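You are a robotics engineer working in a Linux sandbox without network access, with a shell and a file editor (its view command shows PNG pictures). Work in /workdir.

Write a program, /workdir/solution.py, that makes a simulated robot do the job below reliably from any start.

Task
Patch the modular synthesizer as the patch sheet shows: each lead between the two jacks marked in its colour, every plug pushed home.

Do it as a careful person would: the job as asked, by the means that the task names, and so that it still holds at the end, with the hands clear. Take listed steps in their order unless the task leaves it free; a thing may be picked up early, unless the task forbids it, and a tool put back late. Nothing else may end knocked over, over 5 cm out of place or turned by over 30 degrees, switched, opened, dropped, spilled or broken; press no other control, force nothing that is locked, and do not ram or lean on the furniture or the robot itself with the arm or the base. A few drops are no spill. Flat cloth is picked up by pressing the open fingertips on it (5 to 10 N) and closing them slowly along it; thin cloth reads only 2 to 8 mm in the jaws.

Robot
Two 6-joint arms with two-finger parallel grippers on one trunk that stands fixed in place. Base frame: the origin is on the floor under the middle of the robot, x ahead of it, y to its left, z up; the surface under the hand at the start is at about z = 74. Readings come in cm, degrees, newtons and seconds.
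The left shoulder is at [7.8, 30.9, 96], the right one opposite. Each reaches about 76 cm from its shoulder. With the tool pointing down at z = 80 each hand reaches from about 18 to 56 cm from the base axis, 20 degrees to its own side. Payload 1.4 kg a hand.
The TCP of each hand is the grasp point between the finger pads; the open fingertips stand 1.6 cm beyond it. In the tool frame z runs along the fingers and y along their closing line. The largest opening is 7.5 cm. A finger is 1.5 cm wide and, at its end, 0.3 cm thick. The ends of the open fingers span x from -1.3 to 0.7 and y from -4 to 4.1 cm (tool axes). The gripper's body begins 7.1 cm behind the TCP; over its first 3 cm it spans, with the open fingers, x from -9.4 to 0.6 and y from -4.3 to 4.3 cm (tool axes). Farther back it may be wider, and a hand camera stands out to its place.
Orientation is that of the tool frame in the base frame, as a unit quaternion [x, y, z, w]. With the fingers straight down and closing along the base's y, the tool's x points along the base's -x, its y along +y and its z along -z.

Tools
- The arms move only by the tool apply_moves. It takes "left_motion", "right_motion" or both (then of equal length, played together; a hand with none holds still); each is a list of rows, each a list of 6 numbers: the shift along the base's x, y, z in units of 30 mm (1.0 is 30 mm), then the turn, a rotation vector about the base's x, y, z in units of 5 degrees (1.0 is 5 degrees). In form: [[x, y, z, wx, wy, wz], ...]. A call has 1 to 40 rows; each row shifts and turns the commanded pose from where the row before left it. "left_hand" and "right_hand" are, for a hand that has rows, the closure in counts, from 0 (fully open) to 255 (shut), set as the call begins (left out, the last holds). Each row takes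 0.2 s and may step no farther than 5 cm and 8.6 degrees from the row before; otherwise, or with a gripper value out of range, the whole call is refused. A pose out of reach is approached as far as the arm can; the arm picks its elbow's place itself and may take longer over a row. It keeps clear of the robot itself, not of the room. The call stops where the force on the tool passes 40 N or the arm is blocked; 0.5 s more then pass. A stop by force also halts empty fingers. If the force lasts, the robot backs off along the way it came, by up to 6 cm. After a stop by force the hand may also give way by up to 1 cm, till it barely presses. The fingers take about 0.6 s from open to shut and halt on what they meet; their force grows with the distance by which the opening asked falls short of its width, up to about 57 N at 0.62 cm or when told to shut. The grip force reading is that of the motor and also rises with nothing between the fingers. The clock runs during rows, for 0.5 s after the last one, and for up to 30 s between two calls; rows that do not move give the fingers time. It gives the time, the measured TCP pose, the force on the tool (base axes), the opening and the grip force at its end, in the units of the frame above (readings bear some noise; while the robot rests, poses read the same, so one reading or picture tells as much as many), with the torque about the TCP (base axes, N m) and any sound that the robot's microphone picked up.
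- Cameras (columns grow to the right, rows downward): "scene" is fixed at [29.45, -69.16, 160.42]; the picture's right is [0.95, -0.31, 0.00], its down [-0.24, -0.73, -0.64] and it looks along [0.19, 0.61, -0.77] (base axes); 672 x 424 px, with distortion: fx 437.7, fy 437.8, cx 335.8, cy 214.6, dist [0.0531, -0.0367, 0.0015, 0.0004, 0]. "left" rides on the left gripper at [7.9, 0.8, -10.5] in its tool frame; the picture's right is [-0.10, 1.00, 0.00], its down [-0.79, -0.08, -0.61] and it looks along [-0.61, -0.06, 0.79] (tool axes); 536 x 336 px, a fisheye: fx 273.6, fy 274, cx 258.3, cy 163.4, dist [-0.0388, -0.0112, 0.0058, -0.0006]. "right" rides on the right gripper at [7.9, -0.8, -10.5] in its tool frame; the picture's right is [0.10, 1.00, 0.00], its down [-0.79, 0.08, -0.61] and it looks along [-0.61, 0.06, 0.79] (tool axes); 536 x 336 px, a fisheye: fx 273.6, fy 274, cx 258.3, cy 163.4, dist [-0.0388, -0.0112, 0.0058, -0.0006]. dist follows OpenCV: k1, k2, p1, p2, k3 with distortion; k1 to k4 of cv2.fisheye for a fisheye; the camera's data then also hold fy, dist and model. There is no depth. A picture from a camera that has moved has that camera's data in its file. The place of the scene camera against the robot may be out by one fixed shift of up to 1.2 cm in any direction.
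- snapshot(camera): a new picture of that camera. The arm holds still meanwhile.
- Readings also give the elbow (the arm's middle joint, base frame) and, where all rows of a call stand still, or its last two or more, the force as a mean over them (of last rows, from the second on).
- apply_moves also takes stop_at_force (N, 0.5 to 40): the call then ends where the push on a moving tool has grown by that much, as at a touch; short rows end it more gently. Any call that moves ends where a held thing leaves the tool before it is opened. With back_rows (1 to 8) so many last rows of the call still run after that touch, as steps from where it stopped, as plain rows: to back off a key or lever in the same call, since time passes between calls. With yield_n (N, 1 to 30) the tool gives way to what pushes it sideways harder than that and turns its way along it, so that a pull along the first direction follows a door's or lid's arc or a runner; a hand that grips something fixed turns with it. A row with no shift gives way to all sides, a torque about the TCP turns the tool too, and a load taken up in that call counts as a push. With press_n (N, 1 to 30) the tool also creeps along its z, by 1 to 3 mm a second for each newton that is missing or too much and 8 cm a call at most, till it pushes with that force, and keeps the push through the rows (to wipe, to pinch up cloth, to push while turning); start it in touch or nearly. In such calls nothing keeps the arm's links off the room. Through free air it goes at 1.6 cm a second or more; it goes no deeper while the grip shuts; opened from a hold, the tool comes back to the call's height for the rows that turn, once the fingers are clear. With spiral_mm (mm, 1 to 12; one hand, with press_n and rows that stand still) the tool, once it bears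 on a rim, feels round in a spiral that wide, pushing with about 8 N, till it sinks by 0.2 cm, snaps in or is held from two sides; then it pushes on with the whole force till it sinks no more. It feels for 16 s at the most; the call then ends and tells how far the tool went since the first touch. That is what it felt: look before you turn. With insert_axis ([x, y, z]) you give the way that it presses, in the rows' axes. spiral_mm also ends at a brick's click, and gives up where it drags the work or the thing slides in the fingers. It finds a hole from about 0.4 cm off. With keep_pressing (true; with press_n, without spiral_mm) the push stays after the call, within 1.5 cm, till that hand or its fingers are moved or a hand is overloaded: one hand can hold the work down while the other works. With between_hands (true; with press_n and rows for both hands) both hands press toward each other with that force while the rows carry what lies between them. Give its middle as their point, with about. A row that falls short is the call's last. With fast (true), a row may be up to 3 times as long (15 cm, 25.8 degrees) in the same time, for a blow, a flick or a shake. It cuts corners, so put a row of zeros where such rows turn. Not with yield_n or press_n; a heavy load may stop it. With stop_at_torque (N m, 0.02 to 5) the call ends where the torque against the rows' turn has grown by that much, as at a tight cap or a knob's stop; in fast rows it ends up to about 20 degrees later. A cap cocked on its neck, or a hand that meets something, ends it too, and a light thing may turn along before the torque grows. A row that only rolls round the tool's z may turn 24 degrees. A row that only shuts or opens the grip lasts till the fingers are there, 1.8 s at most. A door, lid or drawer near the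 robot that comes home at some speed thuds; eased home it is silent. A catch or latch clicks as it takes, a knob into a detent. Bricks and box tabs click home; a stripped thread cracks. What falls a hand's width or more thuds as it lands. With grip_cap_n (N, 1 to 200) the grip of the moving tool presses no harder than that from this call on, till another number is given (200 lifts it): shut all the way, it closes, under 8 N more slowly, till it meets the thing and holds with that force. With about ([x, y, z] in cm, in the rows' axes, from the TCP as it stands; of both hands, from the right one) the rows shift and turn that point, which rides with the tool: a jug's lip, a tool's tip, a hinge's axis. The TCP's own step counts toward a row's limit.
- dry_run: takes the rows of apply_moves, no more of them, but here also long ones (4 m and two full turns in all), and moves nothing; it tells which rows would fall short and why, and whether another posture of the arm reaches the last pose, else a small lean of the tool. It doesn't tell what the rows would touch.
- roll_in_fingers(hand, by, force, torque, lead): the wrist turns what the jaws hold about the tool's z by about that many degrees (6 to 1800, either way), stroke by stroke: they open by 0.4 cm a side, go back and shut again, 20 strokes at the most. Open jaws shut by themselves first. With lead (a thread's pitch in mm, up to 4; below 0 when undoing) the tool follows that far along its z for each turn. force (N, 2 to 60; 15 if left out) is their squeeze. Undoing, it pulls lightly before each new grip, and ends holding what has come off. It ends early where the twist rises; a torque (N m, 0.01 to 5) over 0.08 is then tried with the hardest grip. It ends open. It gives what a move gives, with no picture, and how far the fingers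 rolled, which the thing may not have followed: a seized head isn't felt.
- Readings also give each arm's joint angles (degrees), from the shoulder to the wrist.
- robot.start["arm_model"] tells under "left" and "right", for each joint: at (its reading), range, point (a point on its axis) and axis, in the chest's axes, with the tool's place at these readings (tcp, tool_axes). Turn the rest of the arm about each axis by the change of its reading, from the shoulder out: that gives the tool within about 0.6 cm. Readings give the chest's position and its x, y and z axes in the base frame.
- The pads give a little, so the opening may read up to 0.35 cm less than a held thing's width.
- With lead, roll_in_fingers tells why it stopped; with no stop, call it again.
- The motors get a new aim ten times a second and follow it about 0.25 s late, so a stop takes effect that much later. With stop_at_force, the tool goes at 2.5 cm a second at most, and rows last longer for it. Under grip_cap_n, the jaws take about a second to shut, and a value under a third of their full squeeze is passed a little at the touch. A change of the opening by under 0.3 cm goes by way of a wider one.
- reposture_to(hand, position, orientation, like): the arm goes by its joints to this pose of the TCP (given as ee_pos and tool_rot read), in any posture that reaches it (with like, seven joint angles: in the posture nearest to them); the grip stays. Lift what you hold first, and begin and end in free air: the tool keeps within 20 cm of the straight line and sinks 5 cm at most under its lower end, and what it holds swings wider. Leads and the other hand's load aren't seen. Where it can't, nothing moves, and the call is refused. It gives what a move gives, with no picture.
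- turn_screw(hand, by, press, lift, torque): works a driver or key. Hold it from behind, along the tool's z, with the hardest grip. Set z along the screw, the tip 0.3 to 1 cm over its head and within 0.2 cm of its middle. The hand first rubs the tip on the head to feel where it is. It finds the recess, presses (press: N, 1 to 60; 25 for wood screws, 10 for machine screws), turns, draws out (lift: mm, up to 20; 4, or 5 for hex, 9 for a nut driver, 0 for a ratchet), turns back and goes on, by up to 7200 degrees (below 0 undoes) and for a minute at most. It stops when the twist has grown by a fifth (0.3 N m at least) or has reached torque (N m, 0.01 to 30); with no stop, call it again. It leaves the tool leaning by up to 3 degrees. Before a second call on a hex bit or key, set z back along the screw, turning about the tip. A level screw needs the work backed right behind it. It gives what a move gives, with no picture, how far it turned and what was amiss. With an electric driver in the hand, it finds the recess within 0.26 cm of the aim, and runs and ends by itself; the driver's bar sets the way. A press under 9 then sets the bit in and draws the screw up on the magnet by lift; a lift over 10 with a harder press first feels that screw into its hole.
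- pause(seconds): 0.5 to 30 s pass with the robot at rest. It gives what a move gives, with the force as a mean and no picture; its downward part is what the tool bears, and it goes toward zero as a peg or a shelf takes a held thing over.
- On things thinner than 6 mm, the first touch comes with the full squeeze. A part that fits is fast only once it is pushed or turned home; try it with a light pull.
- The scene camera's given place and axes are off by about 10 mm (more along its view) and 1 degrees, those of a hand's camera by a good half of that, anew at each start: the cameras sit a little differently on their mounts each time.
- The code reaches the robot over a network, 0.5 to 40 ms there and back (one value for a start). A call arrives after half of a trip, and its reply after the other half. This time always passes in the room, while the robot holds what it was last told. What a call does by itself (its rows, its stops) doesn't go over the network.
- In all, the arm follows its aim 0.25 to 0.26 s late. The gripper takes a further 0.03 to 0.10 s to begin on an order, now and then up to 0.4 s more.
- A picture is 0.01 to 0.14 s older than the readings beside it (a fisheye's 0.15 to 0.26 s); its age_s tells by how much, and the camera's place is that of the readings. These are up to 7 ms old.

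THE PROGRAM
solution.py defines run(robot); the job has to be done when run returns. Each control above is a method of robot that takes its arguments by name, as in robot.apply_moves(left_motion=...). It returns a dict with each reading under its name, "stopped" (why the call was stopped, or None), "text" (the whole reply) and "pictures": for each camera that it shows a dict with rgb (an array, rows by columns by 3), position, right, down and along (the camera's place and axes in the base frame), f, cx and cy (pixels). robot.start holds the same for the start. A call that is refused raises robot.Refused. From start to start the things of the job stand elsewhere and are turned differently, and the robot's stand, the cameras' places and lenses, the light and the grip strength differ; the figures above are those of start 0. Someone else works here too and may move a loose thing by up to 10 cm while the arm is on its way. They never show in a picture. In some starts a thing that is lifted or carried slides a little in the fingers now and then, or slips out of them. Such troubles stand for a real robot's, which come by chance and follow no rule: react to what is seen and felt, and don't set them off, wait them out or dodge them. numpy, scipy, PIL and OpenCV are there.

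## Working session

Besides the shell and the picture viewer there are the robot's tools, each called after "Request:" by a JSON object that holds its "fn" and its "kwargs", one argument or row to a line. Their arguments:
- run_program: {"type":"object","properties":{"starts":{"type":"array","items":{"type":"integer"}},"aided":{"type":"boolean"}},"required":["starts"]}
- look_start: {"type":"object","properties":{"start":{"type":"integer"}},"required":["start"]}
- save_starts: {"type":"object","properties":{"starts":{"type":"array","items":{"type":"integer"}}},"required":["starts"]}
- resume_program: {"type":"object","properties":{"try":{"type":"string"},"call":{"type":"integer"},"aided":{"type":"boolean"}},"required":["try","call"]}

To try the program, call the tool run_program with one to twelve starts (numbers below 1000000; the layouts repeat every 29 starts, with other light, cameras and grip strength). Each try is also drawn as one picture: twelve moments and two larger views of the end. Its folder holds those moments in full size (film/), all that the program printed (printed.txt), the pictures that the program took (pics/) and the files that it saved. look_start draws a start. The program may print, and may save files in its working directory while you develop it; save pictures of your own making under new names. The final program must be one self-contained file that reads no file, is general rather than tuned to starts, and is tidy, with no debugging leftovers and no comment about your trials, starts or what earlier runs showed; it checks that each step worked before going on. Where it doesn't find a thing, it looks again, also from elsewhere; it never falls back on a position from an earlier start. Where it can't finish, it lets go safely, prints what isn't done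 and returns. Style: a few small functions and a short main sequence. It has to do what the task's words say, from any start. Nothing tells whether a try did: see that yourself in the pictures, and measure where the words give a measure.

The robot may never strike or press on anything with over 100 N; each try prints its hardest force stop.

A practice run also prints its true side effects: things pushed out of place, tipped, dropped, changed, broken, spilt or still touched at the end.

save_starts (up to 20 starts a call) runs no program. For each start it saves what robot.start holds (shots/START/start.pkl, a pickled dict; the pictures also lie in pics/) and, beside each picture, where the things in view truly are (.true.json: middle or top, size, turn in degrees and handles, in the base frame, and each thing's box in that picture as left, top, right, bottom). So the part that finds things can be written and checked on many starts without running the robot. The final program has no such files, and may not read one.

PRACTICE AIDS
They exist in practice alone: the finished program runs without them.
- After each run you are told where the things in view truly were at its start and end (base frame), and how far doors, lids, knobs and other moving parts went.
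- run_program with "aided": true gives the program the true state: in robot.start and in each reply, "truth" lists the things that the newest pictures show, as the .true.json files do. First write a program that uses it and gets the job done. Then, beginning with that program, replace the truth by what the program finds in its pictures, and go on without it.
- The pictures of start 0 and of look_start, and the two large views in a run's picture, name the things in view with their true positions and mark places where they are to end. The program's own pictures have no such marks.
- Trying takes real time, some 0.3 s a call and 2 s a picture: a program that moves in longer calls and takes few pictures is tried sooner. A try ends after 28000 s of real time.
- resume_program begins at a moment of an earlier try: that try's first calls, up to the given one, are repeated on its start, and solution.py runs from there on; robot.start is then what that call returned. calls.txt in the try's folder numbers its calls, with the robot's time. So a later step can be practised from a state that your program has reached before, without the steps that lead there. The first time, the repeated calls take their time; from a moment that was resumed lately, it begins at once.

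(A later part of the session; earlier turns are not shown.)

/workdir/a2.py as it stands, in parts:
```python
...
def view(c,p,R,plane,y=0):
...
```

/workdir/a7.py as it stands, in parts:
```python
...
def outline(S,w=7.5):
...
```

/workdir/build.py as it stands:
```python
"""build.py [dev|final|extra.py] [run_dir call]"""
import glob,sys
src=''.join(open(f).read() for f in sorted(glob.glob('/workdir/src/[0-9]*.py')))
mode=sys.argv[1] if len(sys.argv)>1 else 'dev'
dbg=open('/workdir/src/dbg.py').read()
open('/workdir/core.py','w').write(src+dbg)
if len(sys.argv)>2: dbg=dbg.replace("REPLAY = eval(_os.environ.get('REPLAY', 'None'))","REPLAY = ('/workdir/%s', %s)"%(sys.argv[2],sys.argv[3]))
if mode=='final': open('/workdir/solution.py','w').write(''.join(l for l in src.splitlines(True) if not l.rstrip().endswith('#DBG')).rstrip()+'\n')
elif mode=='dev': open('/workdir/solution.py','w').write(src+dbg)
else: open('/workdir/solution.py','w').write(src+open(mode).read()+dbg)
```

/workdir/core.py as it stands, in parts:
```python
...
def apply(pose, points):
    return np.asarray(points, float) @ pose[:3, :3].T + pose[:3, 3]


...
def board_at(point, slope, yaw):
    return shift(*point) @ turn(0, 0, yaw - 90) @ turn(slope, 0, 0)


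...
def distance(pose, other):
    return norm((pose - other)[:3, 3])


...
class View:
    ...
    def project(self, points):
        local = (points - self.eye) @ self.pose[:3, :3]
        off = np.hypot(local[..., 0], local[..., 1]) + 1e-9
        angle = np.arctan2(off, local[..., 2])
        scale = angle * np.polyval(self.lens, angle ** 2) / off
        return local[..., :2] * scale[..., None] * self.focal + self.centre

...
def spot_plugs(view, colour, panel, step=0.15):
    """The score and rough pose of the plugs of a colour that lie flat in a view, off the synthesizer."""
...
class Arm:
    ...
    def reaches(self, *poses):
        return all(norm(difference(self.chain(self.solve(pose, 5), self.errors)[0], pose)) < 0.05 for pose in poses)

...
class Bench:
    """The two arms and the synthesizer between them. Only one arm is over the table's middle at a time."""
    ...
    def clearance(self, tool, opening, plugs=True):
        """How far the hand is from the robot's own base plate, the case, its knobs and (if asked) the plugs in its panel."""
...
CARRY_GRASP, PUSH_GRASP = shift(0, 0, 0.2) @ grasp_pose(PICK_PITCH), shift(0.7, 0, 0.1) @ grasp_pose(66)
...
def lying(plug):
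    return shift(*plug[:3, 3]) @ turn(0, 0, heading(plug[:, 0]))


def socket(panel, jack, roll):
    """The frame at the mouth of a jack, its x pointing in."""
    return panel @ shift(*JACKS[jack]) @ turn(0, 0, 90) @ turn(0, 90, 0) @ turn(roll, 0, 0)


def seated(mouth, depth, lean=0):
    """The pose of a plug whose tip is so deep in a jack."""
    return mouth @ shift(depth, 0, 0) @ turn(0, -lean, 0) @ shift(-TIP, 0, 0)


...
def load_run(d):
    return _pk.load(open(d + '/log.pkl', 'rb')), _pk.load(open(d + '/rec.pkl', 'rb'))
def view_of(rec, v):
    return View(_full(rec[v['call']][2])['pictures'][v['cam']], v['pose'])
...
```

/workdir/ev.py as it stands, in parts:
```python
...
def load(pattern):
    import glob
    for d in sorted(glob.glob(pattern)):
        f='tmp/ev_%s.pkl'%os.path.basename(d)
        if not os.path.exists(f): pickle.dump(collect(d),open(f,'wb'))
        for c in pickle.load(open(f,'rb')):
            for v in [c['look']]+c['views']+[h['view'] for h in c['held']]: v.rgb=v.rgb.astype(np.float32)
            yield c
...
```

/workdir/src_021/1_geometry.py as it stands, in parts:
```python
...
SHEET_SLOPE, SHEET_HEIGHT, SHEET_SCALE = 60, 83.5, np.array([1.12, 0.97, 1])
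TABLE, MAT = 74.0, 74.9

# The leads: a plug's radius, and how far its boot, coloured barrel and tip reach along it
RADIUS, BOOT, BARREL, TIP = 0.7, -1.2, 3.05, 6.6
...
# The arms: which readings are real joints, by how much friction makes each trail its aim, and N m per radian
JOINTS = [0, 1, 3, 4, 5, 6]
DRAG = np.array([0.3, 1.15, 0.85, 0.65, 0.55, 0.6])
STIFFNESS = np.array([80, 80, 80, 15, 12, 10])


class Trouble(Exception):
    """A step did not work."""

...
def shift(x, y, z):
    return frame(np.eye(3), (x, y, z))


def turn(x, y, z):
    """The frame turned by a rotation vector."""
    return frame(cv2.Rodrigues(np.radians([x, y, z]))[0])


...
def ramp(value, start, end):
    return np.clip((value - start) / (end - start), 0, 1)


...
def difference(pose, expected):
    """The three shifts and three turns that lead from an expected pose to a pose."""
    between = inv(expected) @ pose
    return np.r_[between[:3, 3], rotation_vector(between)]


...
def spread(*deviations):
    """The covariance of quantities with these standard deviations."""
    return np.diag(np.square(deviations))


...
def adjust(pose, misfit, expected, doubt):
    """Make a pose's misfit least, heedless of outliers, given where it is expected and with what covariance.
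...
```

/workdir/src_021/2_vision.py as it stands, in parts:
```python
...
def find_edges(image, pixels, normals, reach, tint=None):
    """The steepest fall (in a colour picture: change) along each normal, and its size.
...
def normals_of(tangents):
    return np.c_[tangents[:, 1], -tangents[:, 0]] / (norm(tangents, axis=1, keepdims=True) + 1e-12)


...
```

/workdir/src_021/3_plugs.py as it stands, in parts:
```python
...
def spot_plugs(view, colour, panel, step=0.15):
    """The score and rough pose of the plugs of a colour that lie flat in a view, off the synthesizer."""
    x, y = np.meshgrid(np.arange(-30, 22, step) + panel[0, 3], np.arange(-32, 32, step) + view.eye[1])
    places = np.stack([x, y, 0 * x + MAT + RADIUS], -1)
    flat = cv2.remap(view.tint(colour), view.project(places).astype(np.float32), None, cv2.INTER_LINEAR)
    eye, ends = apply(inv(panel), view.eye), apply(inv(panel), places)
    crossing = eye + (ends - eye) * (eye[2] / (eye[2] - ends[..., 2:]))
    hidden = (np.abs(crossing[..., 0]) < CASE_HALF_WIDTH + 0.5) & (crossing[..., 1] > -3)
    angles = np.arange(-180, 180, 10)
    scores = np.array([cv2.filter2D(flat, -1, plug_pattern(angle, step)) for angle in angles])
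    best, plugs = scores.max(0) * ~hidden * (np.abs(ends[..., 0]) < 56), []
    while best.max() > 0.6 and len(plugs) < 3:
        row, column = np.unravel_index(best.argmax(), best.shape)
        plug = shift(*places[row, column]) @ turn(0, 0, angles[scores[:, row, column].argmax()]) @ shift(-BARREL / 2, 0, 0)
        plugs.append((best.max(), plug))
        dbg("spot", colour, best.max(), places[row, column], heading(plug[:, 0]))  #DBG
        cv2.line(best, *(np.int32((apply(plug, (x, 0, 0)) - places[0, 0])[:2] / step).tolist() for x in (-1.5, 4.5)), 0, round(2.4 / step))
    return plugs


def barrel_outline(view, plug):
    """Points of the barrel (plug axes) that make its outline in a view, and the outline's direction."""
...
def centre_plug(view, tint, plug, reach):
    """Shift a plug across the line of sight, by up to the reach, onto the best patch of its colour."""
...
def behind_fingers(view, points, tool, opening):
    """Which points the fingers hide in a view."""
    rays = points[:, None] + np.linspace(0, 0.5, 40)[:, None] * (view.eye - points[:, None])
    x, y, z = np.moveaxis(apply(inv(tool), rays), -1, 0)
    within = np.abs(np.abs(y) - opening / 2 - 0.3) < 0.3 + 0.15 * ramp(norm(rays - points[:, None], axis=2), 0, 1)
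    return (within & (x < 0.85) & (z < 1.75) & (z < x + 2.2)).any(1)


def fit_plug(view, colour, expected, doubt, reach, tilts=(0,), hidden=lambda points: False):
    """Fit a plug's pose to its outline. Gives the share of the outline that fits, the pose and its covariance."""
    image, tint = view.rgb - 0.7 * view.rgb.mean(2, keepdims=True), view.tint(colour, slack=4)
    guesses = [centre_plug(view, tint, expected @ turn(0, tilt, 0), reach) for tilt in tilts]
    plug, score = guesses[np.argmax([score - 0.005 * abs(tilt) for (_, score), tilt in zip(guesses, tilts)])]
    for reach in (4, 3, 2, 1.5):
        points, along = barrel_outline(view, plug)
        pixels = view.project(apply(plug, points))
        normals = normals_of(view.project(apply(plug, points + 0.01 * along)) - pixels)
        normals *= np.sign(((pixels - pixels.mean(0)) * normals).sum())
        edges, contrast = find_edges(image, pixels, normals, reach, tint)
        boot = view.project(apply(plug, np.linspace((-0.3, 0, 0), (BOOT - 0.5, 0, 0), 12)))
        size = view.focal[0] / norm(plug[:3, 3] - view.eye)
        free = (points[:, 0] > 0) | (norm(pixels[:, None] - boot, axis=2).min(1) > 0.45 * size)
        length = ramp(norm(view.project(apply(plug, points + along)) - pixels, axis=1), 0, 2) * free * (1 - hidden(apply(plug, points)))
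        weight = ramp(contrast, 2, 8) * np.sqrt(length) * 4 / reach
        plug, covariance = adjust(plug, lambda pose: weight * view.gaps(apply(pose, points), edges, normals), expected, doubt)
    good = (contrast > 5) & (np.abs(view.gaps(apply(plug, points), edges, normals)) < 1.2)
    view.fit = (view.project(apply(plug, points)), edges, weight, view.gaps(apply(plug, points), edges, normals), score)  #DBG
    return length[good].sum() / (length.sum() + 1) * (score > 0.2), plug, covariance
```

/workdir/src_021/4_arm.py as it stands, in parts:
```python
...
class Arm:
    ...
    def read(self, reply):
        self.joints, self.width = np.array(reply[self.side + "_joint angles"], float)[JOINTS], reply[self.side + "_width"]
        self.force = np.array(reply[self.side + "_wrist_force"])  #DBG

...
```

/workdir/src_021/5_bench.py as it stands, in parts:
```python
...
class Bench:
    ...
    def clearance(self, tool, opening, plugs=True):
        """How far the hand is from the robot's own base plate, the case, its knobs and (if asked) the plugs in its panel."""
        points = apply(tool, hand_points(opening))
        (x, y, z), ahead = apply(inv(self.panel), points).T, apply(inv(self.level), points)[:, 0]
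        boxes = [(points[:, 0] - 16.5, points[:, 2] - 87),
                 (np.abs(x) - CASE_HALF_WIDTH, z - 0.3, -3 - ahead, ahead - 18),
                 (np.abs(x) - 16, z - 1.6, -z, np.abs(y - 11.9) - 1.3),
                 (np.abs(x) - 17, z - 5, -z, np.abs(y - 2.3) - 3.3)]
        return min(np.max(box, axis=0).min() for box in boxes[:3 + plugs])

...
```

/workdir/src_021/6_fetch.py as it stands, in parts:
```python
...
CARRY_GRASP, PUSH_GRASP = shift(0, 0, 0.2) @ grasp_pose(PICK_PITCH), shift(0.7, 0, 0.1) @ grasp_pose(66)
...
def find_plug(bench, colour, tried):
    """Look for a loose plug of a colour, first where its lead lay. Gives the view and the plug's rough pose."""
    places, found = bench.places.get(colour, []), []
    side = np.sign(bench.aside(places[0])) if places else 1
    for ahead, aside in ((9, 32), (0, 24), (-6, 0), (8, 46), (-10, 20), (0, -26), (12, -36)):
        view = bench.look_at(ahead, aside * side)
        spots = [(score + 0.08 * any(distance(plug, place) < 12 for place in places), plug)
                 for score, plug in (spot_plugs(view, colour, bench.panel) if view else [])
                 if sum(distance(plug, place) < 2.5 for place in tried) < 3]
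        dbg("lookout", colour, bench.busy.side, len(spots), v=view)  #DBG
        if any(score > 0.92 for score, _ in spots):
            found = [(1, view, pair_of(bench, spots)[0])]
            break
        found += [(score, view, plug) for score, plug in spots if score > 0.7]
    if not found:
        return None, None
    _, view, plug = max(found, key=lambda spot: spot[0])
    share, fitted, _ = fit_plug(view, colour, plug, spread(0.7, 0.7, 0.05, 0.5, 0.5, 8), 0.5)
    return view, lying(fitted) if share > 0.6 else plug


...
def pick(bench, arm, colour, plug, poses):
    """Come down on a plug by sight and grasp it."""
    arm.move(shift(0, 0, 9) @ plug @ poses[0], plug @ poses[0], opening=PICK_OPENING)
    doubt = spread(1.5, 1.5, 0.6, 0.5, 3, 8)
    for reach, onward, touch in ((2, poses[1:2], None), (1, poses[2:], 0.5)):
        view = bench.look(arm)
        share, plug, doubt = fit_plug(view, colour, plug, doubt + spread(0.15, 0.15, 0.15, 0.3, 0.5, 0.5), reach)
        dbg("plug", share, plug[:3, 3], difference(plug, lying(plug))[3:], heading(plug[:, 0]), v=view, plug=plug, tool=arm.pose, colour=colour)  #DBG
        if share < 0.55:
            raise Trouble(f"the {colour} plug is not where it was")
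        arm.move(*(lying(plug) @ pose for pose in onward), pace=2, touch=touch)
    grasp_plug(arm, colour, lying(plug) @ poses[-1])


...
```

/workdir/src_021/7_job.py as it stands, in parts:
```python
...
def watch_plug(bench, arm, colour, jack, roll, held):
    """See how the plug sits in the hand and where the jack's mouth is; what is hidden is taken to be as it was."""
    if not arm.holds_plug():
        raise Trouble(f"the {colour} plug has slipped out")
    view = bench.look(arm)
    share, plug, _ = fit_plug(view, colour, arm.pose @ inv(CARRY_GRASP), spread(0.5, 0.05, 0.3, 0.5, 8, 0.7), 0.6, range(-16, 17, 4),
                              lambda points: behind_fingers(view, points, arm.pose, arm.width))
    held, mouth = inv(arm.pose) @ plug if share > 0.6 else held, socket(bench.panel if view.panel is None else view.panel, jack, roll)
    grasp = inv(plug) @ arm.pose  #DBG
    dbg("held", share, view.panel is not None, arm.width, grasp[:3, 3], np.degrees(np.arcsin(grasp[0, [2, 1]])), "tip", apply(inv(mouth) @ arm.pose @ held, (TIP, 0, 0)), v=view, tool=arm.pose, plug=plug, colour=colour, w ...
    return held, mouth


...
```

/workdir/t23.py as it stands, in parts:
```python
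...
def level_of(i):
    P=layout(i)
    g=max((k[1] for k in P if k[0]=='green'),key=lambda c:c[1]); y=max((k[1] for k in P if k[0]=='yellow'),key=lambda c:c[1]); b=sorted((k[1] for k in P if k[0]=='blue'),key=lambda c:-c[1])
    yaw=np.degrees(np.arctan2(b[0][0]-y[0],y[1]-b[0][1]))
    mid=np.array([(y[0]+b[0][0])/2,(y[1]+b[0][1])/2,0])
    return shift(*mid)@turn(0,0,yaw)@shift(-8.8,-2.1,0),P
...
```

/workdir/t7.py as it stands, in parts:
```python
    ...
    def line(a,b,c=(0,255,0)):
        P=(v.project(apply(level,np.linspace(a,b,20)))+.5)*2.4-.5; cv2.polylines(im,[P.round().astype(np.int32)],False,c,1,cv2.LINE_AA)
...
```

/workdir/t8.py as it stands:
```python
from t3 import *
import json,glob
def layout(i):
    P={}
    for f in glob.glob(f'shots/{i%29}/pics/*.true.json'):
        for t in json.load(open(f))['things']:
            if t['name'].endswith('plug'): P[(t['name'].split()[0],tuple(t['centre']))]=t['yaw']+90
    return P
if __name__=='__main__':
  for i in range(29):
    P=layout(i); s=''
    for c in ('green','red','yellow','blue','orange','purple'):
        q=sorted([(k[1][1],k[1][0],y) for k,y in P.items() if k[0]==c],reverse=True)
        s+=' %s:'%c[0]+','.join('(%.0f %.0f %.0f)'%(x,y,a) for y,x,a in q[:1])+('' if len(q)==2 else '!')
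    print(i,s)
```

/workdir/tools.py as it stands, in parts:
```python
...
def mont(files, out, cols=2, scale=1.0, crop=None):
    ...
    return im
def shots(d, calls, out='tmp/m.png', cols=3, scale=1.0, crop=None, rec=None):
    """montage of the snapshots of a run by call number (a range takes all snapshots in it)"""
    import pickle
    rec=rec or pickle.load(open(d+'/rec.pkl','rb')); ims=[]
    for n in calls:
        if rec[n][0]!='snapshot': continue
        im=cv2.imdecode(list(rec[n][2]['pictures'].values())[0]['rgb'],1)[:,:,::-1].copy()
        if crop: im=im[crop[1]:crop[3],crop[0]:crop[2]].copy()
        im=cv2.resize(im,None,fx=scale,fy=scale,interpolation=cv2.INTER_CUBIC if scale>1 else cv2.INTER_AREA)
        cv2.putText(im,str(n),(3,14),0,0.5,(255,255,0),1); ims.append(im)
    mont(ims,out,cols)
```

View /workdir/runs/021_start29/film.png

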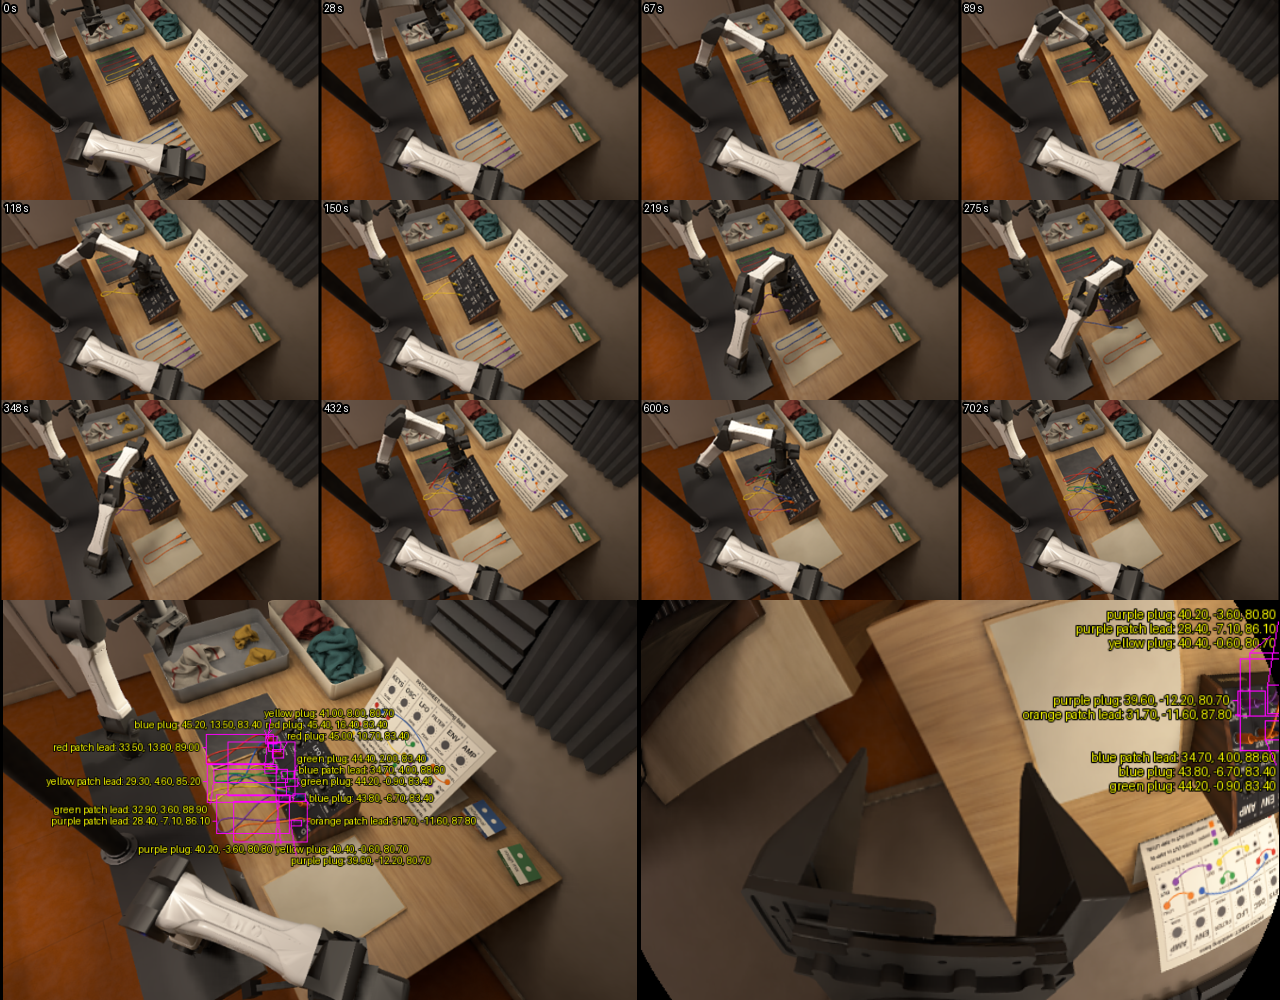

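```bash
cd /workdir
cat runs/021_start32/printed.txt | tail -30; python3 -c "
import pickle
P=pickle.load(open('tmp/panels.pkl','rb')); print(type(P)); 
try:
  for k,v in (P.items() if isinstance(P,dict) else enumerate(P)): print(k, v if not hasattr(v,'shape') else (v[:3,3].round(1) if v.shape==(4,4) else v))
except Exception as e: print(e)
"; cat t23.py
```

```text
12 plugs are home
real time 1215 s, cpu 31 s
<class 'dict'>
0 (-4, np.float64(40.9), np.float64(0.9000000000000004))
1 (-1, np.float64(40.6), np.float64(21.0))
2 (-2, np.float64(31.0), np.float64(14.7))
3 (5, np.float64(34.3), np.float64(24.6))
4 (-1, np.float64(41.5), np.float64(10.8))
5 (5, np.float64(43.9), np.float64(14.099999999999998))
6 (-4, np.float64(33.1), np.float64(25.5))
7 (-2, np.float64(48.4), np.float64(20.4))
8 (-4, np.float64(39.4), np.float64(21.0))
9 (1, np.float64(44.8), np.float64(15.0))
10 (3, np.float64(48.099999999999994), np.float64(-5.7))
11 (5, np.float64(41.8), np.float64(4.199999999999999))
12 (4, np.float64(47.2), np.float64(20.1))
13 (0, np.float64(36.4), np.float64(25.799999999999997))
14 (1, np.float64(40.9), np.float64(5.399999999999999))
15 (-1, np.float64(38.8), np.float64(6.599999999999998))
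16 (1, np.float64(41.2), np.float64(20.1))
17 (6, np.float64(52.3), np.float64(20.1))
18 (2, np.float64(36.1), np.float64(14.399999999999999))
19 (3, np.float64(40.3), np.float64(4.199999999999999))
20 (6, np.float64(47.2), np.float64(19.799999999999997))
21 (-3, np.float64(40.9), np.float64(14.099999999999998))
22 (4, np.float64(36.4), np.float64(25.5))
23 (-4, np.float64(37.3), np.float64(26.1))
24 (-1, np.float64(37.3), np.float64(15.899999999999999))
25 (7, np.float64(49.599999999999994), np.float64(9.0))
26 (-2, np.float64(46.3), np.float64(10.2))
27 (-4, np.float64(45.099999999999994), np.float64(25.5))
28 (0, np.float64(39.1), np.float64(25.5))
from t8 import *
def level_of(i):
    P=layout(i)
    g=max((k[1] for k in P if k[0]=='green'),key=lambda c:c[1]); y=max((k[1] for k in P if k[0]=='yellow'),key=lambda c:c[1]); b=sorted((k[1] for k in P if k[0]=='blue'),key=lambda c:-c[1])
    yaw=np.degrees(np.arctan2(b[0][0]-y[0],y[1]-b[0][1]))
    mid=np.array([(y[0]+b[0][0])/2,(y[1]+b[0][1])/2,0])
    return shift(*mid)@turn(0,0,yaw)@shift(-8.8,-2.1,0),P
if __name__=='__main__':
  for i in range(29):
    level,P=level_of(i); panel=level@board_at((0,0,80),35,0); A={s:arm(i,s) for s in('left','right')}
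    s='%2d x%.0f y%3.0f a%2.0f '%(i,panel[0,3],panel[1,3],heading(level[:,0]))
    for j in (2,4,11,12,8,10,9,13,5,6,14,15):
        s+=' %d:'%j
        for side in ('left','right'):
            a=A[side]
            r=next((r for r in range(0,-61*a.outward,-5*a.outward) if a.reaches(*(seated(socket(panel,j,r),d)@g for d,g in ((1,grasp_pose(46)),(-7,grasp_pose(46)),(3,PUSH_GRASP))))),None)
            s+=('-' if r is None else str(abs(r)))+'/'
        s=s[:-1]
    for side in ('left','right'):
        a=A[side]; s+=' |'+side[0]
        for aside in (28,23.5,-23.5,-27.5,-32,-44):
            p=level@shift(7,aside,75.6)
            r=next((r for r in sorted(range(-20,21,5),key=abs) if a.reaches(*(p@q for q in approach(r)[::3]))),None)
            s+=' '+('-' if r is None else str(r))
    print(s,flush=True)
```

```bash
cd /workdir && python3 - <<'E'
import json,glob,collections
names=collections.Counter()
for f in glob.glob('shots/*/pics/*scene*.true.json')+glob.glob('shots/*/*scene*.true.json'):
    t=json.load(open(f))
    t=t if isinstance(t,list) else t.get('things',t)
    for x in t: names[x['name']]+=1
print(names)
print([x for x in t if 'plug' not in x['name']])
E
cat > t35.py <<'E'
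from core import *
import sys
from tools import mont
ims=[]
for d in sys.argv[1:]:
    log,rec=load_run(d); panel=[l[2]['panel'] for l in log if l[0]=='panel'][0]; level=panel@inv(board_at((0,0,80),35,0))
    for l in [l for l in log if l[0]=='lookout'][:2]:
        v=view_of(rec,l[2]['v']); s=np.sign(apply(inv(level),v.eye)[1])
        y,x=np.meshgrid(np.arange(55,10,-.15)*s,np.arange(25,-25,-.15)); P=apply(level,np.stack([x,y,0*x+74.9],-1))
        im=cv2.remap(v.rgb,v.project(P).astype(np.float32),None,cv2.INTER_LINEAR).astype(np.uint8)[:,:,::-1].copy()
        for a in range(-20,25,10): cv2.line(im,(0,int((25-a)/.15)),(8,int((25-a)/.15)),(0,255,255),1); cv2.putText(im,str(a),(10,int((25-a)/.15)+4),0,.35,(0,255,255))
        for a in range(20,55,10): cv2.line(im,(int((55-a)/.15),0),(int((55-a)/.15),8),(0,255,255),1); cv2.putText(im,str(a),(int((55-a)/.15),20),0,.35,(0,255,255))
        ims.append(im)
mont(ims,'tmp/m.png',4)
E
python3 build.py dev; python3 t35.py runs/021_start*
```

```text
Counter({'red plug': 58, 'blue plug': 58, 'green plug': 58, 'purple plug': 58, 'yellow plug': 57, 'red patch lead': 29, 'blue patch lead': 29, 'yellow patch lead': 29, 'green patch lead': 29, 'purple patch lead': 29, 'orange patch lead': 29, 'orange plug': 1})
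[{'name': 'red patch lead', 'centre': [32.0, 60.2, 75.2], 'corners': [[42.7, 57.2, 75.6], [43.1, 61.4, 75.6], [23.0, 62.6, 75.1], [22.5, 59.7, 75.1]], 'top_z': 75.6, 'box': [218, 109, 259, 132]}, {'name': 'blue patch lead', 'centre': [33.4, -0.3, 75.2], 'corners': [[44.1, -3.1, 75.6], [44.4, 1.0, 75.6], [24.3, 2.1, 75.1], [24.2, -1.4, 75.1]], 'top_z': 75.6, 'box': [324, 243, 402, 293]}, {'name': 'yellow patch lead', 'centre': [31.4, 51.8, 75.2], 'corners': [[42.1, 48.8, 75.6], [42.4, 53.0, 75.6], [22.3, 54.3, 75.1], [21.7, 51.2, 75.1]], 'top_z': 75.6, 'box': [227, 117, 290, 152]}, {'name': 'green patch lead', 'centre': [32.7, 68.5, 75.2], 'corners': [[43.4, 65.6, 75.6], [43.7, 69.8, 75.6], [23.2, 70.7, 75.1], [23.4, 67.5, 75.1]], 'top_z': 75.6, 'box': [208, 82, 268, 114]}, {'name': 'purple patch lead', 'centre': [32.3, -17.1, 75.2], 'corners': [[43.0, -19.9, 75.6], [43.3, -15.7, 75.6], [22.7, -15.1, 75.1], [22.7, -17.8, 75.1]], 'top_z': 75.6, 'box': [357, 298, 441, 356]}, {'name': 'orange patch lead', 'centre': [32.8, -8.7, 75.2], 'corners': [[43.6, -11.5, 75.6], [43.8, -7.3, 75.6], [23.3, -6.7, 75.1], [23.2, -9.4, 75.1]], 'top_z': 75.6, 'box': [340, 270, 421, 323]}]
```

View /workdir/tmp/m.png

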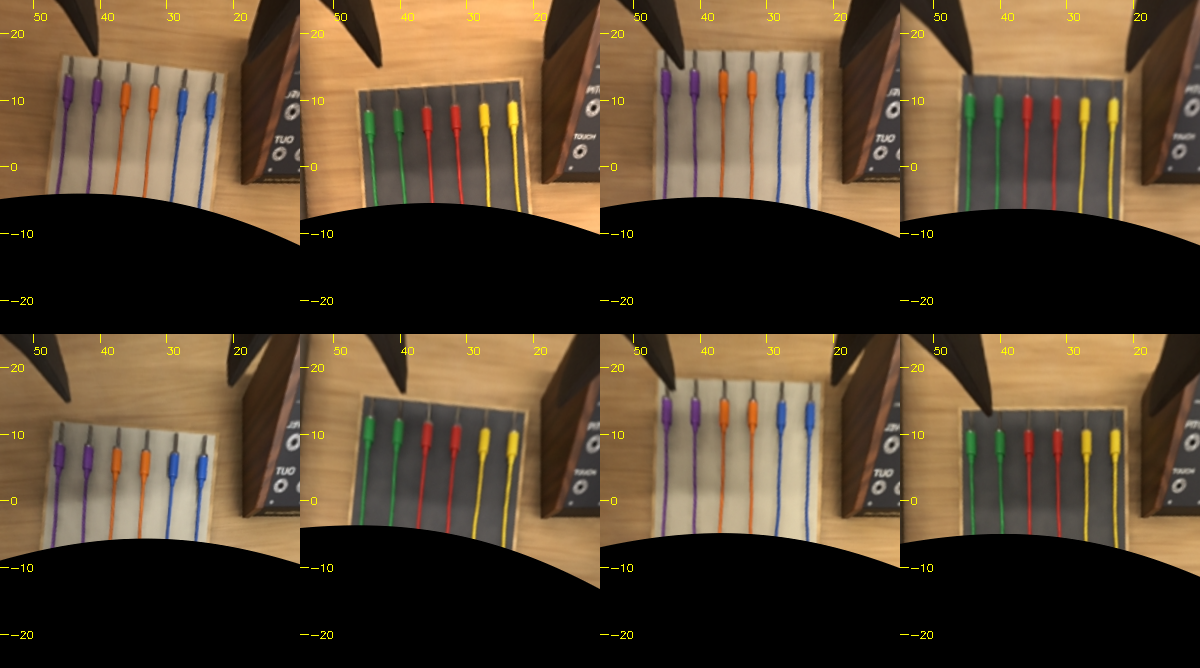

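```bash
cd /workdir && python3 - <<'E'
import re
def sub(f,a,b,cnt=1):
    s=open(f).read(); assert s.count(a)>=1,(f,a); assert cnt!=1 or s.count(a)==1,(f,a,s.count(a)); open(f,'w').write(s.replace(a,b))
G,V,P,A,B,F,J=['src/'+n for n in ('1_geometry.py','2_vision.py','3_plugs.py','4_arm.py','5_bench.py','6_fetch.py','7_job.py')]
sub(G,"TABLE, MAT = 74.0, 74.9\n","TABLE, MAT, MAT_EDGE = 74.0, 74.9, 21\n")
sub(G,"DRAG = np.array","PLATE_EDGE, PLATE_TOP = 16, 86\nDRAG = np.array")
s=open(G).read()
s=s.replace("""JOINTS = [0, 1, 3, 4, 5, 6]
PLATE_EDGE, PLATE_TOP = 16, 86
""","JOINTS = [0, 1, 3, 4, 5, 6]\n").replace("STIFFNESS = np.array([80, 80, 80, 15, 12, 10])\n","""STIFFNESS = np.array([80, 80, 80, 15, 12, 10])

# The plate that the arms stand on
PLATE_EDGE, PLATE_TOP = 16, 86
""")
open(G,'w').write(s)

sub(P,"""    places = np.stack([x, y, 0 * x + MAT + RADIUS], -1)
""","""    places = np.stack([x, y, 0 * x + TABLE + RADIUS], -1)
    places[np.abs(apply(inv(panel), places)[..., 0]) > MAT_EDGE, 2] = MAT + RADIUS
""")
s=open(P).read(); i=s.index("def fit_plug(")
s=s[:i]+'''def fit_plug(view, colour, guesses, doubt, reach, arm=None):
    """Fit a plug's pose to its outline. Gives the share of the outline that fits, the pose and its covariance.

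    The first guess is the likeliest. Blur changes the outline's size, so that counts fully only close by, in an arm's fingers.
    """
    image, tint, expected = view.rgb - 0.7 * view.rgb.mean(2, keepdims=True), view.tint(colour, slack=4), guesses[0]
    fits = [centre_plug(view, tint, guess, reach) for guess in guesses]
    plug, score = fits[np.argmax([score - 0.005 * norm(difference(guess, expected)) for (_, score), guess in zip(fits, guesses)])]

    def gaps(pose):
        pixels = view.gaps(apply(pose, points), edges, normals)
        return pixels if arm else pixels - 0.9 * np.average(pixels, weights=weight ** 2 + 1e-6)

    for reach in (4, 3, 2, 1.5):
        points, along = barrel_outline(view, plug)
        pixels = view.project(apply(plug, points))
        normals = normals_of(view.project(apply(plug, points + 0.01 * along)) - pixels)
        normals *= np.sign(((pixels - pixels.mean(0)) * normals).sum())
        edges, contrast = find_edges(image, pixels, normals, reach, tint)
        boot = view.project(apply(plug, np.linspace((-0.3, 0, 0), (BOOT - 0.5, 0, 0), 12)))
        size = view.focal[0] / norm(plug[:3, 3] - view.eye)
        free = (points[:, 0] > 0) | (norm(pixels[:, None] - boot, axis=2).min(1) > 0.45 * size)
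        if arm:
            free &= ~behind_fingers(view, apply(plug, points), arm.pose, arm.width)
        length = ramp(norm(view.project(apply(plug, points + along)) - pixels, axis=1), 0, 2) * free
        weight = ramp(contrast, 2, 8) * np.sqrt(length) * 4 / reach
        plug, covariance = adjust(plug, lambda pose: weight * gaps(pose), expected, doubt)
    good = (contrast > 5) & (np.abs(gaps(plug)) < 1.2)
    view.fit = (view.project(apply(plug, points)), edges, weight, gaps(plug), score)  #DBG
    return length[good].sum() / (length.sum() + 1) * (score > 0.2), plug, covariance


'''
open(P,'w').write(s)
sub(B,"boxes = [(points[:, 0] - 16.5, points[:, 2] - 87),","boxes = [(points[:, 0] - PLATE_EDGE - 0.5, points[:, 2] - PLATE_TOP - 1),")
sub(F,"fit_plug(view, colour, plug, spread(0.7, 0.7, 0.05, 0.5, 0.5, 8), 0.5)","fit_plug(view, colour, [plug], spread(0.7, 0.7, 0.05, 0.5, 0.5, 8), 0.5)")
sub(F,"doubt = spread(1.5, 1.5, 0.6, 0.5, 3, 8)","doubt = spread(0.3, 1, 0.4, 0.5, 3, 8)")
sub(F,"fit_plug(view, colour, plug, doubt + spread(0.15, 0.15, 0.15, 0.3, 0.5, 0.5), reach)","fit_plug(view, colour, [plug], doubt + spread(0.1, 0.1, 0.1, 0.3, 0.5, 0.5), reach)")
sub(J,"""    share, plug, _ = fit_plug(view, colour, arm.pose @ inv(CARRY_GRASP), spread(0.5, 0.05, 0.3, 0.5, 8, 0.7), 0.6, range(-16, 17, 4),
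                              lambda points: behind_fingers(view, points, arm.pose, arm.width))
""","""    guesses = [arm.pose @ inv(CARRY_GRASP) @ shift(-along, 0, 0) @ turn(0, tilt, 0)
               for along in (0, -0.7, 0.7, 1.4, 2.1) for tilt in sorted(range(-16, 17, 4), key=abs)]
    share, plug, _ = fit_plug(view, colour, guesses, spread(1, 0.08, 0.3, 0.5, 8, 1), 0.6, arm)
""")
E
grep -n "def grasp_pose" -A 10 src/6_fetch.py; python3 build.py dev; python3 ev.py 'runs/021_start*' | awk '{print $0}' | cut -c1-150 | head -50
```

```text
5:def grasp_pose(pitch):
6-    """The tool on a lying plug, with the fingertips just on the ground beside it."""
7-    reach = 1.6 * np.cos(np.radians(pitch)) + 0.7 * np.sin(np.radians(abs(pitch)))
8-    return tool_at(((42 - pitch) / 40, 0, reach - RADIUS - 0.1), pitch)
9-
10-
11-PICK_PITCH, PICK_OPENING, LOOSE, CAGE = 48, 3.2, 2.4, 1.9
12-CARRY_GRASP, PUSH_GRASP = shift(0, 0, 0.2) @ grasp_pose(PICK_PITCH), shift(0.7, 0, 0.1) @ grasp_pose(66)
13-ROLLS = sorted(range(-20, 21, 5), key=abs)
14-
15-
29 17 yel true-est [-0.1  0.1 -0.1] z 75.65 gripz 76.79 land 0.2 true along 0.5 inhand err [0.1 0.1 0. ]
29 92 pur true-est [-0.3 -0.1  0.1] z 75.46 gripz 76.58 land 0.5 true along 1.0 inhand err [ 0.1 -0.  -0.1]
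29 122 pur true-est [-0.6  0.2 -0.1] z 75.72 gripz 76.95 land -0.1 true along -0.7 inhand err [ 0.1 -0.1  0. ]
29 149 blu true-est [-0.3  0.1  0.1] z 75.45 gripz 76.62 land 0.6 true along 1.0 inhand err [0.1 0.  0.  0.1]
29 198 blu true-est [-0.5  0.3  0.2] z 75.43 gripz 76.84 land 0.3 true along 1.2 inhand err [-0.1 -0.1 -0. ]
29 229 red true-est [ 0.   0.1 -0.1] z 75.69 gripz 76.65 land 0.2 true along 0.4 inhand err [0.1 0.1 0.1 0.1]
29 264 red true-est [-0.  -0.3 -0.3] z 75.87 gripz 76.78 land 0.3 true along 0.5 inhand err [ 0.1  0.  -0. ]
29 292 ora true-est [nan nan nan] z 75.35 gripz 76.58 land 0.4 true along nan inhand err [nan nan nan]
29 322 ora true-est [nan nan nan] z 75.56 gripz 76.67 land 0.4 true along nan inhand err [nan nan nan]
29 354 gre true-est [ 0.1  0.2 -0.1] z 75.71 gripz 76.62 land 0.1 true along 0.4 inhand err [0. 0. 0.]
29 382 gre true-est [-0.5 -0.4  0.1] z 75.50 gripz 76.57 land 0.1 true along 0.9 inhand err [ 0.1 -0.  -0. ]
30 17 yel true-est [ 0.1  0.1 -0.3] z 75.94 gripz 76.89 land 0.1 true along 0.0 inhand err [0.4 0.3 0.2]
30 45 yel true-est [ 0.3 -0.3 -0.3] z 75.93 gripz 76.68 land 0.1 true along -0.0 inhand err [0.4 0.3 0.1]
30 77 pur true-est [-0.2  0.4  0.2] z 75.43 gripz 76.45 land 0.4 true along 0.8 inhand err [0.1 0.  0.  0. ]
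30 119 pur true-est [-1.3 -0.2 -0.4] z 76.09 gripz 77.28 land 0.1 true along 0.7 inhand err [0.  0.2 0. ]
30 152 blu true-est [-0.8 -0.1  0.3] z 75.26 gripz 76.70 land 0.3 true along 1.4 inhand err [ 0.1 -0.6  0.2]
30 211 red true-est [ 0.1  0.2 -0.2] z 75.80 gripz 76.70 land 0.1 true along 0.2 inhand err [0.3 0.1 0.1]
30 240 red true-est [-0.1 -0.2 -0.1] z 75.73 gripz 76.78 land 0.4 true along 1.0 inhand err [-0.2  0.3  0.2]
30 266 ora true-est [nan nan nan] z 75.38 gripz 76.53 land 0.3 true along nan inhand err [nan nan nan]
30 295 ora true-est [nan nan nan] z 76.17 gripz 77.38 land 0.2 true along nan inhand err [nan nan nan nan]
30 334 gre true-est [-0.3 -0.  -0. ] z 75.64 gripz 76.73 land 0.1 true along 0.6 inhand err [0.2 0.1 0. ]
30 361 gre true-est [-1.5 -0.5  0.3] z 75.27 gripz 76.74 land 0.5 true along 2.2 inhand err [-1.9 -1.4 -1.6 -1.9]
32 17 yel true-est [ 0.1 -0.  -0.3] z 75.84 gripz 76.76 land 0.1 true along 0.1 inhand err [0.3 0.3 0.2]
32 43 yel true-est [ 0.  -0.  -0.3] z 75.87 gripz 76.77 land 0.2 true along 0.2 inhand err [0.3 0.2 0.2]
32 73 pur true-est [-0.2  0.1  0. ] z 75.54 gripz 76.60 land 0.5 true along 0.9 inhand err [0.2 0.1 0. ]
32 99 pur true-est [-0.8 -0.  -0.4] z 76.06 gripz 77.10 land 0.1 true along 0.7 inhand err [ 0.1  0.  -0.   0. ]
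32 132 blu true-est [-0.6 -0.   0.2] z 75.37 gripz 76.60 land 0.3 true along 1.0 inhand err [0.1 0.1 0. ]
32 161 blu true-est [-0.8 -0.  -0. ] z 75.60 gripz 76.90 land 0.4 true along 1.2 inhand err [0.1 0.2 0.1]
32 192 red true-est [ 0.1  0.1 -0.3] z 75.93 gripz 76.70 land -0.1 true along 0.1 inhand err [0.3 0.3 0.2]
32 219 red true-est [-0.  -0.  -0.5] z 76.08 gripz 76.83 land -0.1 true along 0.0 inhand err [0.2 0.3 0.2]
32 249 ora true-est [nan nan nan] z 75.37 gripz 76.62 land 0.2 true along nan inhand err [nan nan nan]
32 278 ora true-est [nan nan nan] z 75.76 gripz 76.85 land 0.3 true along nan inhand err [nan nan nan]
32 307 gre true-est [-0.2 -0.1 -0.4] z 75.94 gripz 76.79 land 0.1 true along 0.5 inhand err [0.2 0.2 0. ]
33 17 yel true-est [ 0.   0.1 -0.2] z 75.81 gripz 76.80 land 0.0 true along 0.1 inhand err [0.4 0.2 0.1]
33 46 yel true-est [ 0.  -0.1 -0.2] z 75.82 gripz 76.79 land 0.1 true along 0.4 inhand err [0.2 0.1 0.  0.2]
33 84 pur true-est [-0.5  0.1  0.1] z 75.51 gripz 76.63 land 0.5 true along 0.9 inhand err [0.2 0.1 0.1]
33 115 pur true-est [-0.7  0.2  0.1] z 75.47 gripz 76.93 land -0.0 true along 0.1 inhand err [0.3 0.1 0.2]
33 144 blu true-est [-0.8  0.4  0.4] z 75.24 gripz 76.54 land 0.3 true along 1.4 inhand err [-0.8 -0.9 -0.3 -0.4]
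33 229 blu true-est [-0.6  0.   0.2] z 75.37 gripz 76.87 land 0.1 true along 0.8 inhand err [0.1 0.1 0. ]
33 258 red true-est [ 0.1 -0.  -0.2] z 75.76 gripz 76.69 land 0.0 true along 0.2 inhand err [-0.   0.1 -0.1]
33 287 red true-est [-0.  -0.5 -0.3] z 75.94 gripz 76.79 land -0.1 true along -0.2 inhand err [ 0.1  0.  -0. ]
33 314 ora true-est [nan nan nan] z 75.42 gripz 76.74 land 0.5 true along nan inhand err [nan nan nan nan]
33 358 ora true-est [nan nan nan] z 75.62 gripz 76.84 land 0.1 true along nan inhand err [nan nan nan]
33 385 gre true-est [-0.2 -0.1 -0. ] z 75.64 gripz 76.74 land 0.1 true along 0.6 inhand err [ 0.1 -0.   0. ]
33 411 gre true-est [-1.1 -0.4  0.1] z 75.59 gripz 76.68 land -0.1 true along 1.1 inhand err [-0.8 -0.7  0.   0.1]
```

```bash
cd /workdir && cat > t36.py <<'E'
from ev import *
import core
core.dbg=lambda *a,**k:None
class Ar: pass
ALL=list(load(sys.argv[1]))
C=[c for c in ALL if c['held'] and c['direct']]
R=[]
for c in C:
    h=c['held'][0]; c['along']=(inv(h['plug'])@h['tool'])[0,3]-((apply(inv(h['plug']),h['true'])[0]-2.7) if h['true'] is not None else .1)
    sp=[p for s,p in spot_plugs(c['look'],c['colour'],c['panel'])]
    p=min(sp,key=lambda p:distance(p,c['est'][0])); s,f,_=fit_plug(c['look'],c['colour'],[p],spread(.7,.7,.05,.5,.5,8),.5); p=lying(f) if s>.6 else p
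    if distance(p,c['est'][0])>3 or c['along']<-.6: continue
    d=spread(.3,1,.4,.5,3,8)
    for v,reach in zip(c['views'],(2,1)): s,p,d=fit_plug(v,c['colour'],[p],d+spread(.1,.1,.1,.3,.5,.5),reach)
    R.append(((inv(lying(p))@c['grip'])[0,3]-c['along'],c['grip'][2,3]-p[2,3],s,(inv(lying(c['est'][1]))@c['grip'])[0,3]))
R=np.array(R); print('pick along err, z, share, landing: mean',R.mean(0).round(2),'sd',R.std(0).round(2),'min',R.min(0).round(2),'max',R.max(0).round(2))
H=[(c,h) for c in ALL for h in c['held'] if h['true'] is not None]; R=[]
for c,h in H:
    a=Ar(); a.pose=h['tool']; a.width=h['width']
    guesses = [a.pose @ inv(shift(.4,0,0)@CARRY_GRASP) @ shift(-along, 0, 0) @ turn(0, tilt, 0) for along in (0, -0.7, 0.7, 1.4, 2.1) for tilt in sorted(range(-16, 17, 4), key=abs)]
    R.append(fit_plug(h['view'],c['colour'],guesses,spread(1,.08,.3,.5,8,1),.6,a))
E=np.array([apply(inv(r[1]),h['true'])-(2.7,0,0) for (c,h),r in zip(H,R)]); S=np.array([r[0] for r in R]); ok=S>.6
print(len(H),'ok',ok.sum(),'along med %.2f sd %.2f'%(np.median(E[ok,0]),E[ok,0].std()),'lat sd',E[ok,1:].std(0).round(2),'bad:',[(c['run'][-2:],h['n'],round(e[0],1),round(s,2)) for (c,h),e,s in zip(H,E.tolist(),S.tolist()) if abs(e[0]-.1)>.45 or s<=.6],flush=True)
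E
time python3 t36.py 'runs/021_start*'
```

```text
pick along err, z, share, landing: mean [-0.21  0.97  0.91  0.23] sd [0.21 0.11 0.08 0.17] min [-0.56  0.66  0.63 -0.1 ] max [0.59 1.2  0.97 0.55]
133 ok 130 along med 0.12 sd 0.10 lat sd [0.06 0.05] bad: [('29', 131, -0.2, 0.51), ('29', 135, 0.1, 0.58), ('30', 218, 0.3, 0.52)]
real	0m22.415s
user	0m21.705s
sys	0m1.024s
```

```bash
cd /workdir && cat > t37.py <<'E'
"""loops at the end of a run: reach in front of the lower row and heights"""
from core import *
import sys
for d in sys.argv[1:]:
    log,rec=load_run(d); panel=[l[2]['panel'] for l in log if l[0]=='panel'][-1]; last={}
    for l in log:
        if l[0]=='truth':
            for t in l[2]:
                if 'lead' in t['name']: last[t['name'].split()[0]]=(l[1],t)
    print(d,'x %.1f'%panel[0,3])
    for c,(n,t) in last.items(): C=np.array(t['corners']); print('  ',c,n,'/',len(rec),'minx %.1f'%C[:,0].min(),'z',C[:,2],'top',t['top_z'])
E
python3 t37.py runs/021_start*
cat > t38.py <<'E'
from t23 import *
for i in (2,6,3,13,18,22,23,24,8,15,28):
    level,P=level_of(i); panel=level@board_at((0,0,80),35,0); A={s:arm(i,s) for s in('left','right')}
    b=Bench.__new__(Bench); b.panel,b.level=panel,level
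    s='%2d x%.0f y%3.0f '%(i,panel[0,3],panel[1,3])
    for j,sense in ((4,-1),(5,1),(10,-1),(14,1),(12,-1)):
        s+=' | %d:'%j
        for side in ('left','right'):
            R=[r for r in range(-20,51,10) if A[side].reaches(seated(socket(panel,j,r*sense),3.1)@PUSH_GRASP) and b.clearance(seated(socket(panel,j,r*sense),3.1)@PUSH_GRASP,2.4,False)>.3]
            s+=' %s%s'%(side[0],(R[0],R[-1]) if R else '-')
    print(s,flush=True)
print([round(b.clearance(seated(socket(panel,10,r),3.1)@PUSH_GRASP,2.4,False),1) for r in range(-50,51,10)])
E
python3 t38.py
```

```text
runs/021_start29 x 41.3
   red 418 / 419 minx 24.3 z [86.4 86.4 88.6 89.3] top 89.9
   blue 418 / 419 minx 27.2 z [86.4 86.4 88.8 88.9] top 89.1
   yellow 418 / 419 minx 20.3 z [83.7 83.7 83.8 84.3] top 86.4
   green 418 / 419 minx 23.8 z [86.4 86.4 88.3 89.5] top 89.8
   purple 418 / 419 minx 19.5 z [83.7 83.8 86.3 85.6] top 87.0
   orange 418 / 419 minx 22.4 z [86.4 86.4 87.1 86.2] top 89.1
runs/021_start30 x 41.6
   red 399 / 400 minx 24.3 z [87.1 86.5 86.4 85.4] top 89.4
   blue 399 / 400 minx 27.1 z [86.5 86.4 87.3 87.4] top 88.9
   yellow 399 / 400 minx 20.2 z [83.7 83.7 85.4 86. ] top 86.9
   green 399 / 400 minx 23.3 z [86.4 86.4 87.1 87.7] top 89.3
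   purple 399 / 400 minx 19.6 z [83.7 83.7 85.3 84.7] top 86.7
   orange 399 / 400 minx 23.1 z [86.4 86.4 87.4 86.6] top 89.3
runs/021_start32 x 33.9
   red 388 / 389 minx 15.1 z [89.  86.4 86.4 88. ] top 89.6
   blue 388 / 389 minx 19.8 z [88.3 86.4 86.4 88.3] top 89.0
   yellow 388 / 389 minx 12.8 z [86.4 83.7 83.7 85.9] top 87.0
   green 388 / 389 minx 16.1 z [86.4 86.5 87.7 88.4] top 89.4
   purple 388 / 389 minx 13.8 z [85.9 83.8 83.7 86.7] top 87.0
   orange 388 / 389 minx 17.5 z [87.5 86.4 86.4 88.2] top 89.5
runs/021_start33 x 41.4
   red 460 / 461 minx 24.1 z [89.3 86.4 86.4 88.3] top 89.8
   blue 460 / 461 minx 27.5 z [88.8 86.4 86.4 88.9] top 89.2
   yellow 460 / 461 minx 20.6 z [86.  83.7 83.7 85.6] top 86.9
   green 460 / 461 minx 23.8 z [89.2 86.4 86.4 89.5] top 90.5
   purple 460 / 461 minx 20.5 z [84.9 83.7 83.7 85.6] top 86.7
   orange 460 / 461 minx 23.9 z [86.4 86.4 87.3 86.2] top 89.3
 2 x33 y 15  | 4: l(-20, 50) r(-20, 0) | 5: l(-20, 50) r(-20, 50) | 10: l(-20, 50) r- | 14: l(-20, 50) r(-20, 50) | 12: l(-20, 50) r(-20, -10)
 6 x34 y 24  | 4: l(-20, 50) r- | 5: l(-20, 50) r(20, 50) | 10: l(-20, 50) r- | 14: l(-20, 50) r(10, 50) | 12: l(-20, 50) r-
 3 x33 y 24  | 4: l(-20, 50) r- | 5: l(-20, 50) r(20, 50) | 10: l(-20, 50) r- | 14: l(-20, 50) r(10, 50) | 12: l(-20, 50) r-
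13 x38 y 25  | 4: l(-20, 50) r- | 5: l(-20, 50) r(30, 50) | 10: l(-20, 50) r- | 14: l(-20, 50) r(20, 50) | 12: l(-20, 50) r-
18 x38 y 14  | 4: l(-20, 50) r(-20, -10) | 5: l(-20, 50) r(-10, 50) | 10: l(-20, 50) r- | 14: l(-20, 50) r(-10, 50) | 12: l(-20, 50) r(-20, -20)
22 x39 y 25  | 4: l(-20, 50) r- | 5: l(-20, 50) r(30, 50) | 10: l(-20, 50) r- | 14: l(-20, 50) r(30, 50) | 12: l(-20, 50) r-
23 x38 y 25  | 4: l(-20, 50) r- | 5: l(-20, 50) r(30, 50) | 10: l(-20, 50) r- | 14: l(-20, 50) r(20, 50) | 12: l(-20, 50) r-
24 x37 y 15  | 4: l(-20, 50) r(-20, -10) | 5: l(-20, 50) r(-10, 50) | 10: l(-20, 50) r- | 14: l(-20, 50) r(-20, 50) | 12: l(-20, 50) r(-20, -20)
 8 x37 y 20  | 4: l(-20, 50) r(-20, -20) | 5: l(-20, 50) r(10, 50) | 10: l(-20, 50) r- | 14: l(-20, 50) r(0, 50) | 12: l(-20, 50) r-
15 x39 y  5  | 4: l(-20, 50) r(-20, 50) | 5: l(-20, 50) r(-20, 50) | 10: l(-20, 50) r- | 14: l(-20, 0) r(-20, 50) | 12: l(-20, 50) r(-20, 20)
28 x38 y 24  | 4: l(-20, 50) r- | 5: l(-20, 50) r(30, 50) | 10: l(-20, 50) r- | 14: l(-20, 50) r(30, 50) | 12: l(-20, 50) r-
[np.float64(1.5), np.float64(1.5), np.float64(1.5), np.float64(1.5), np.float64(1.5), np.float64(1.5), np.float64(1.5), np.float64(1.5), np.float64(1.5), np.float64(1.5), np.float64(1.5)]
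```

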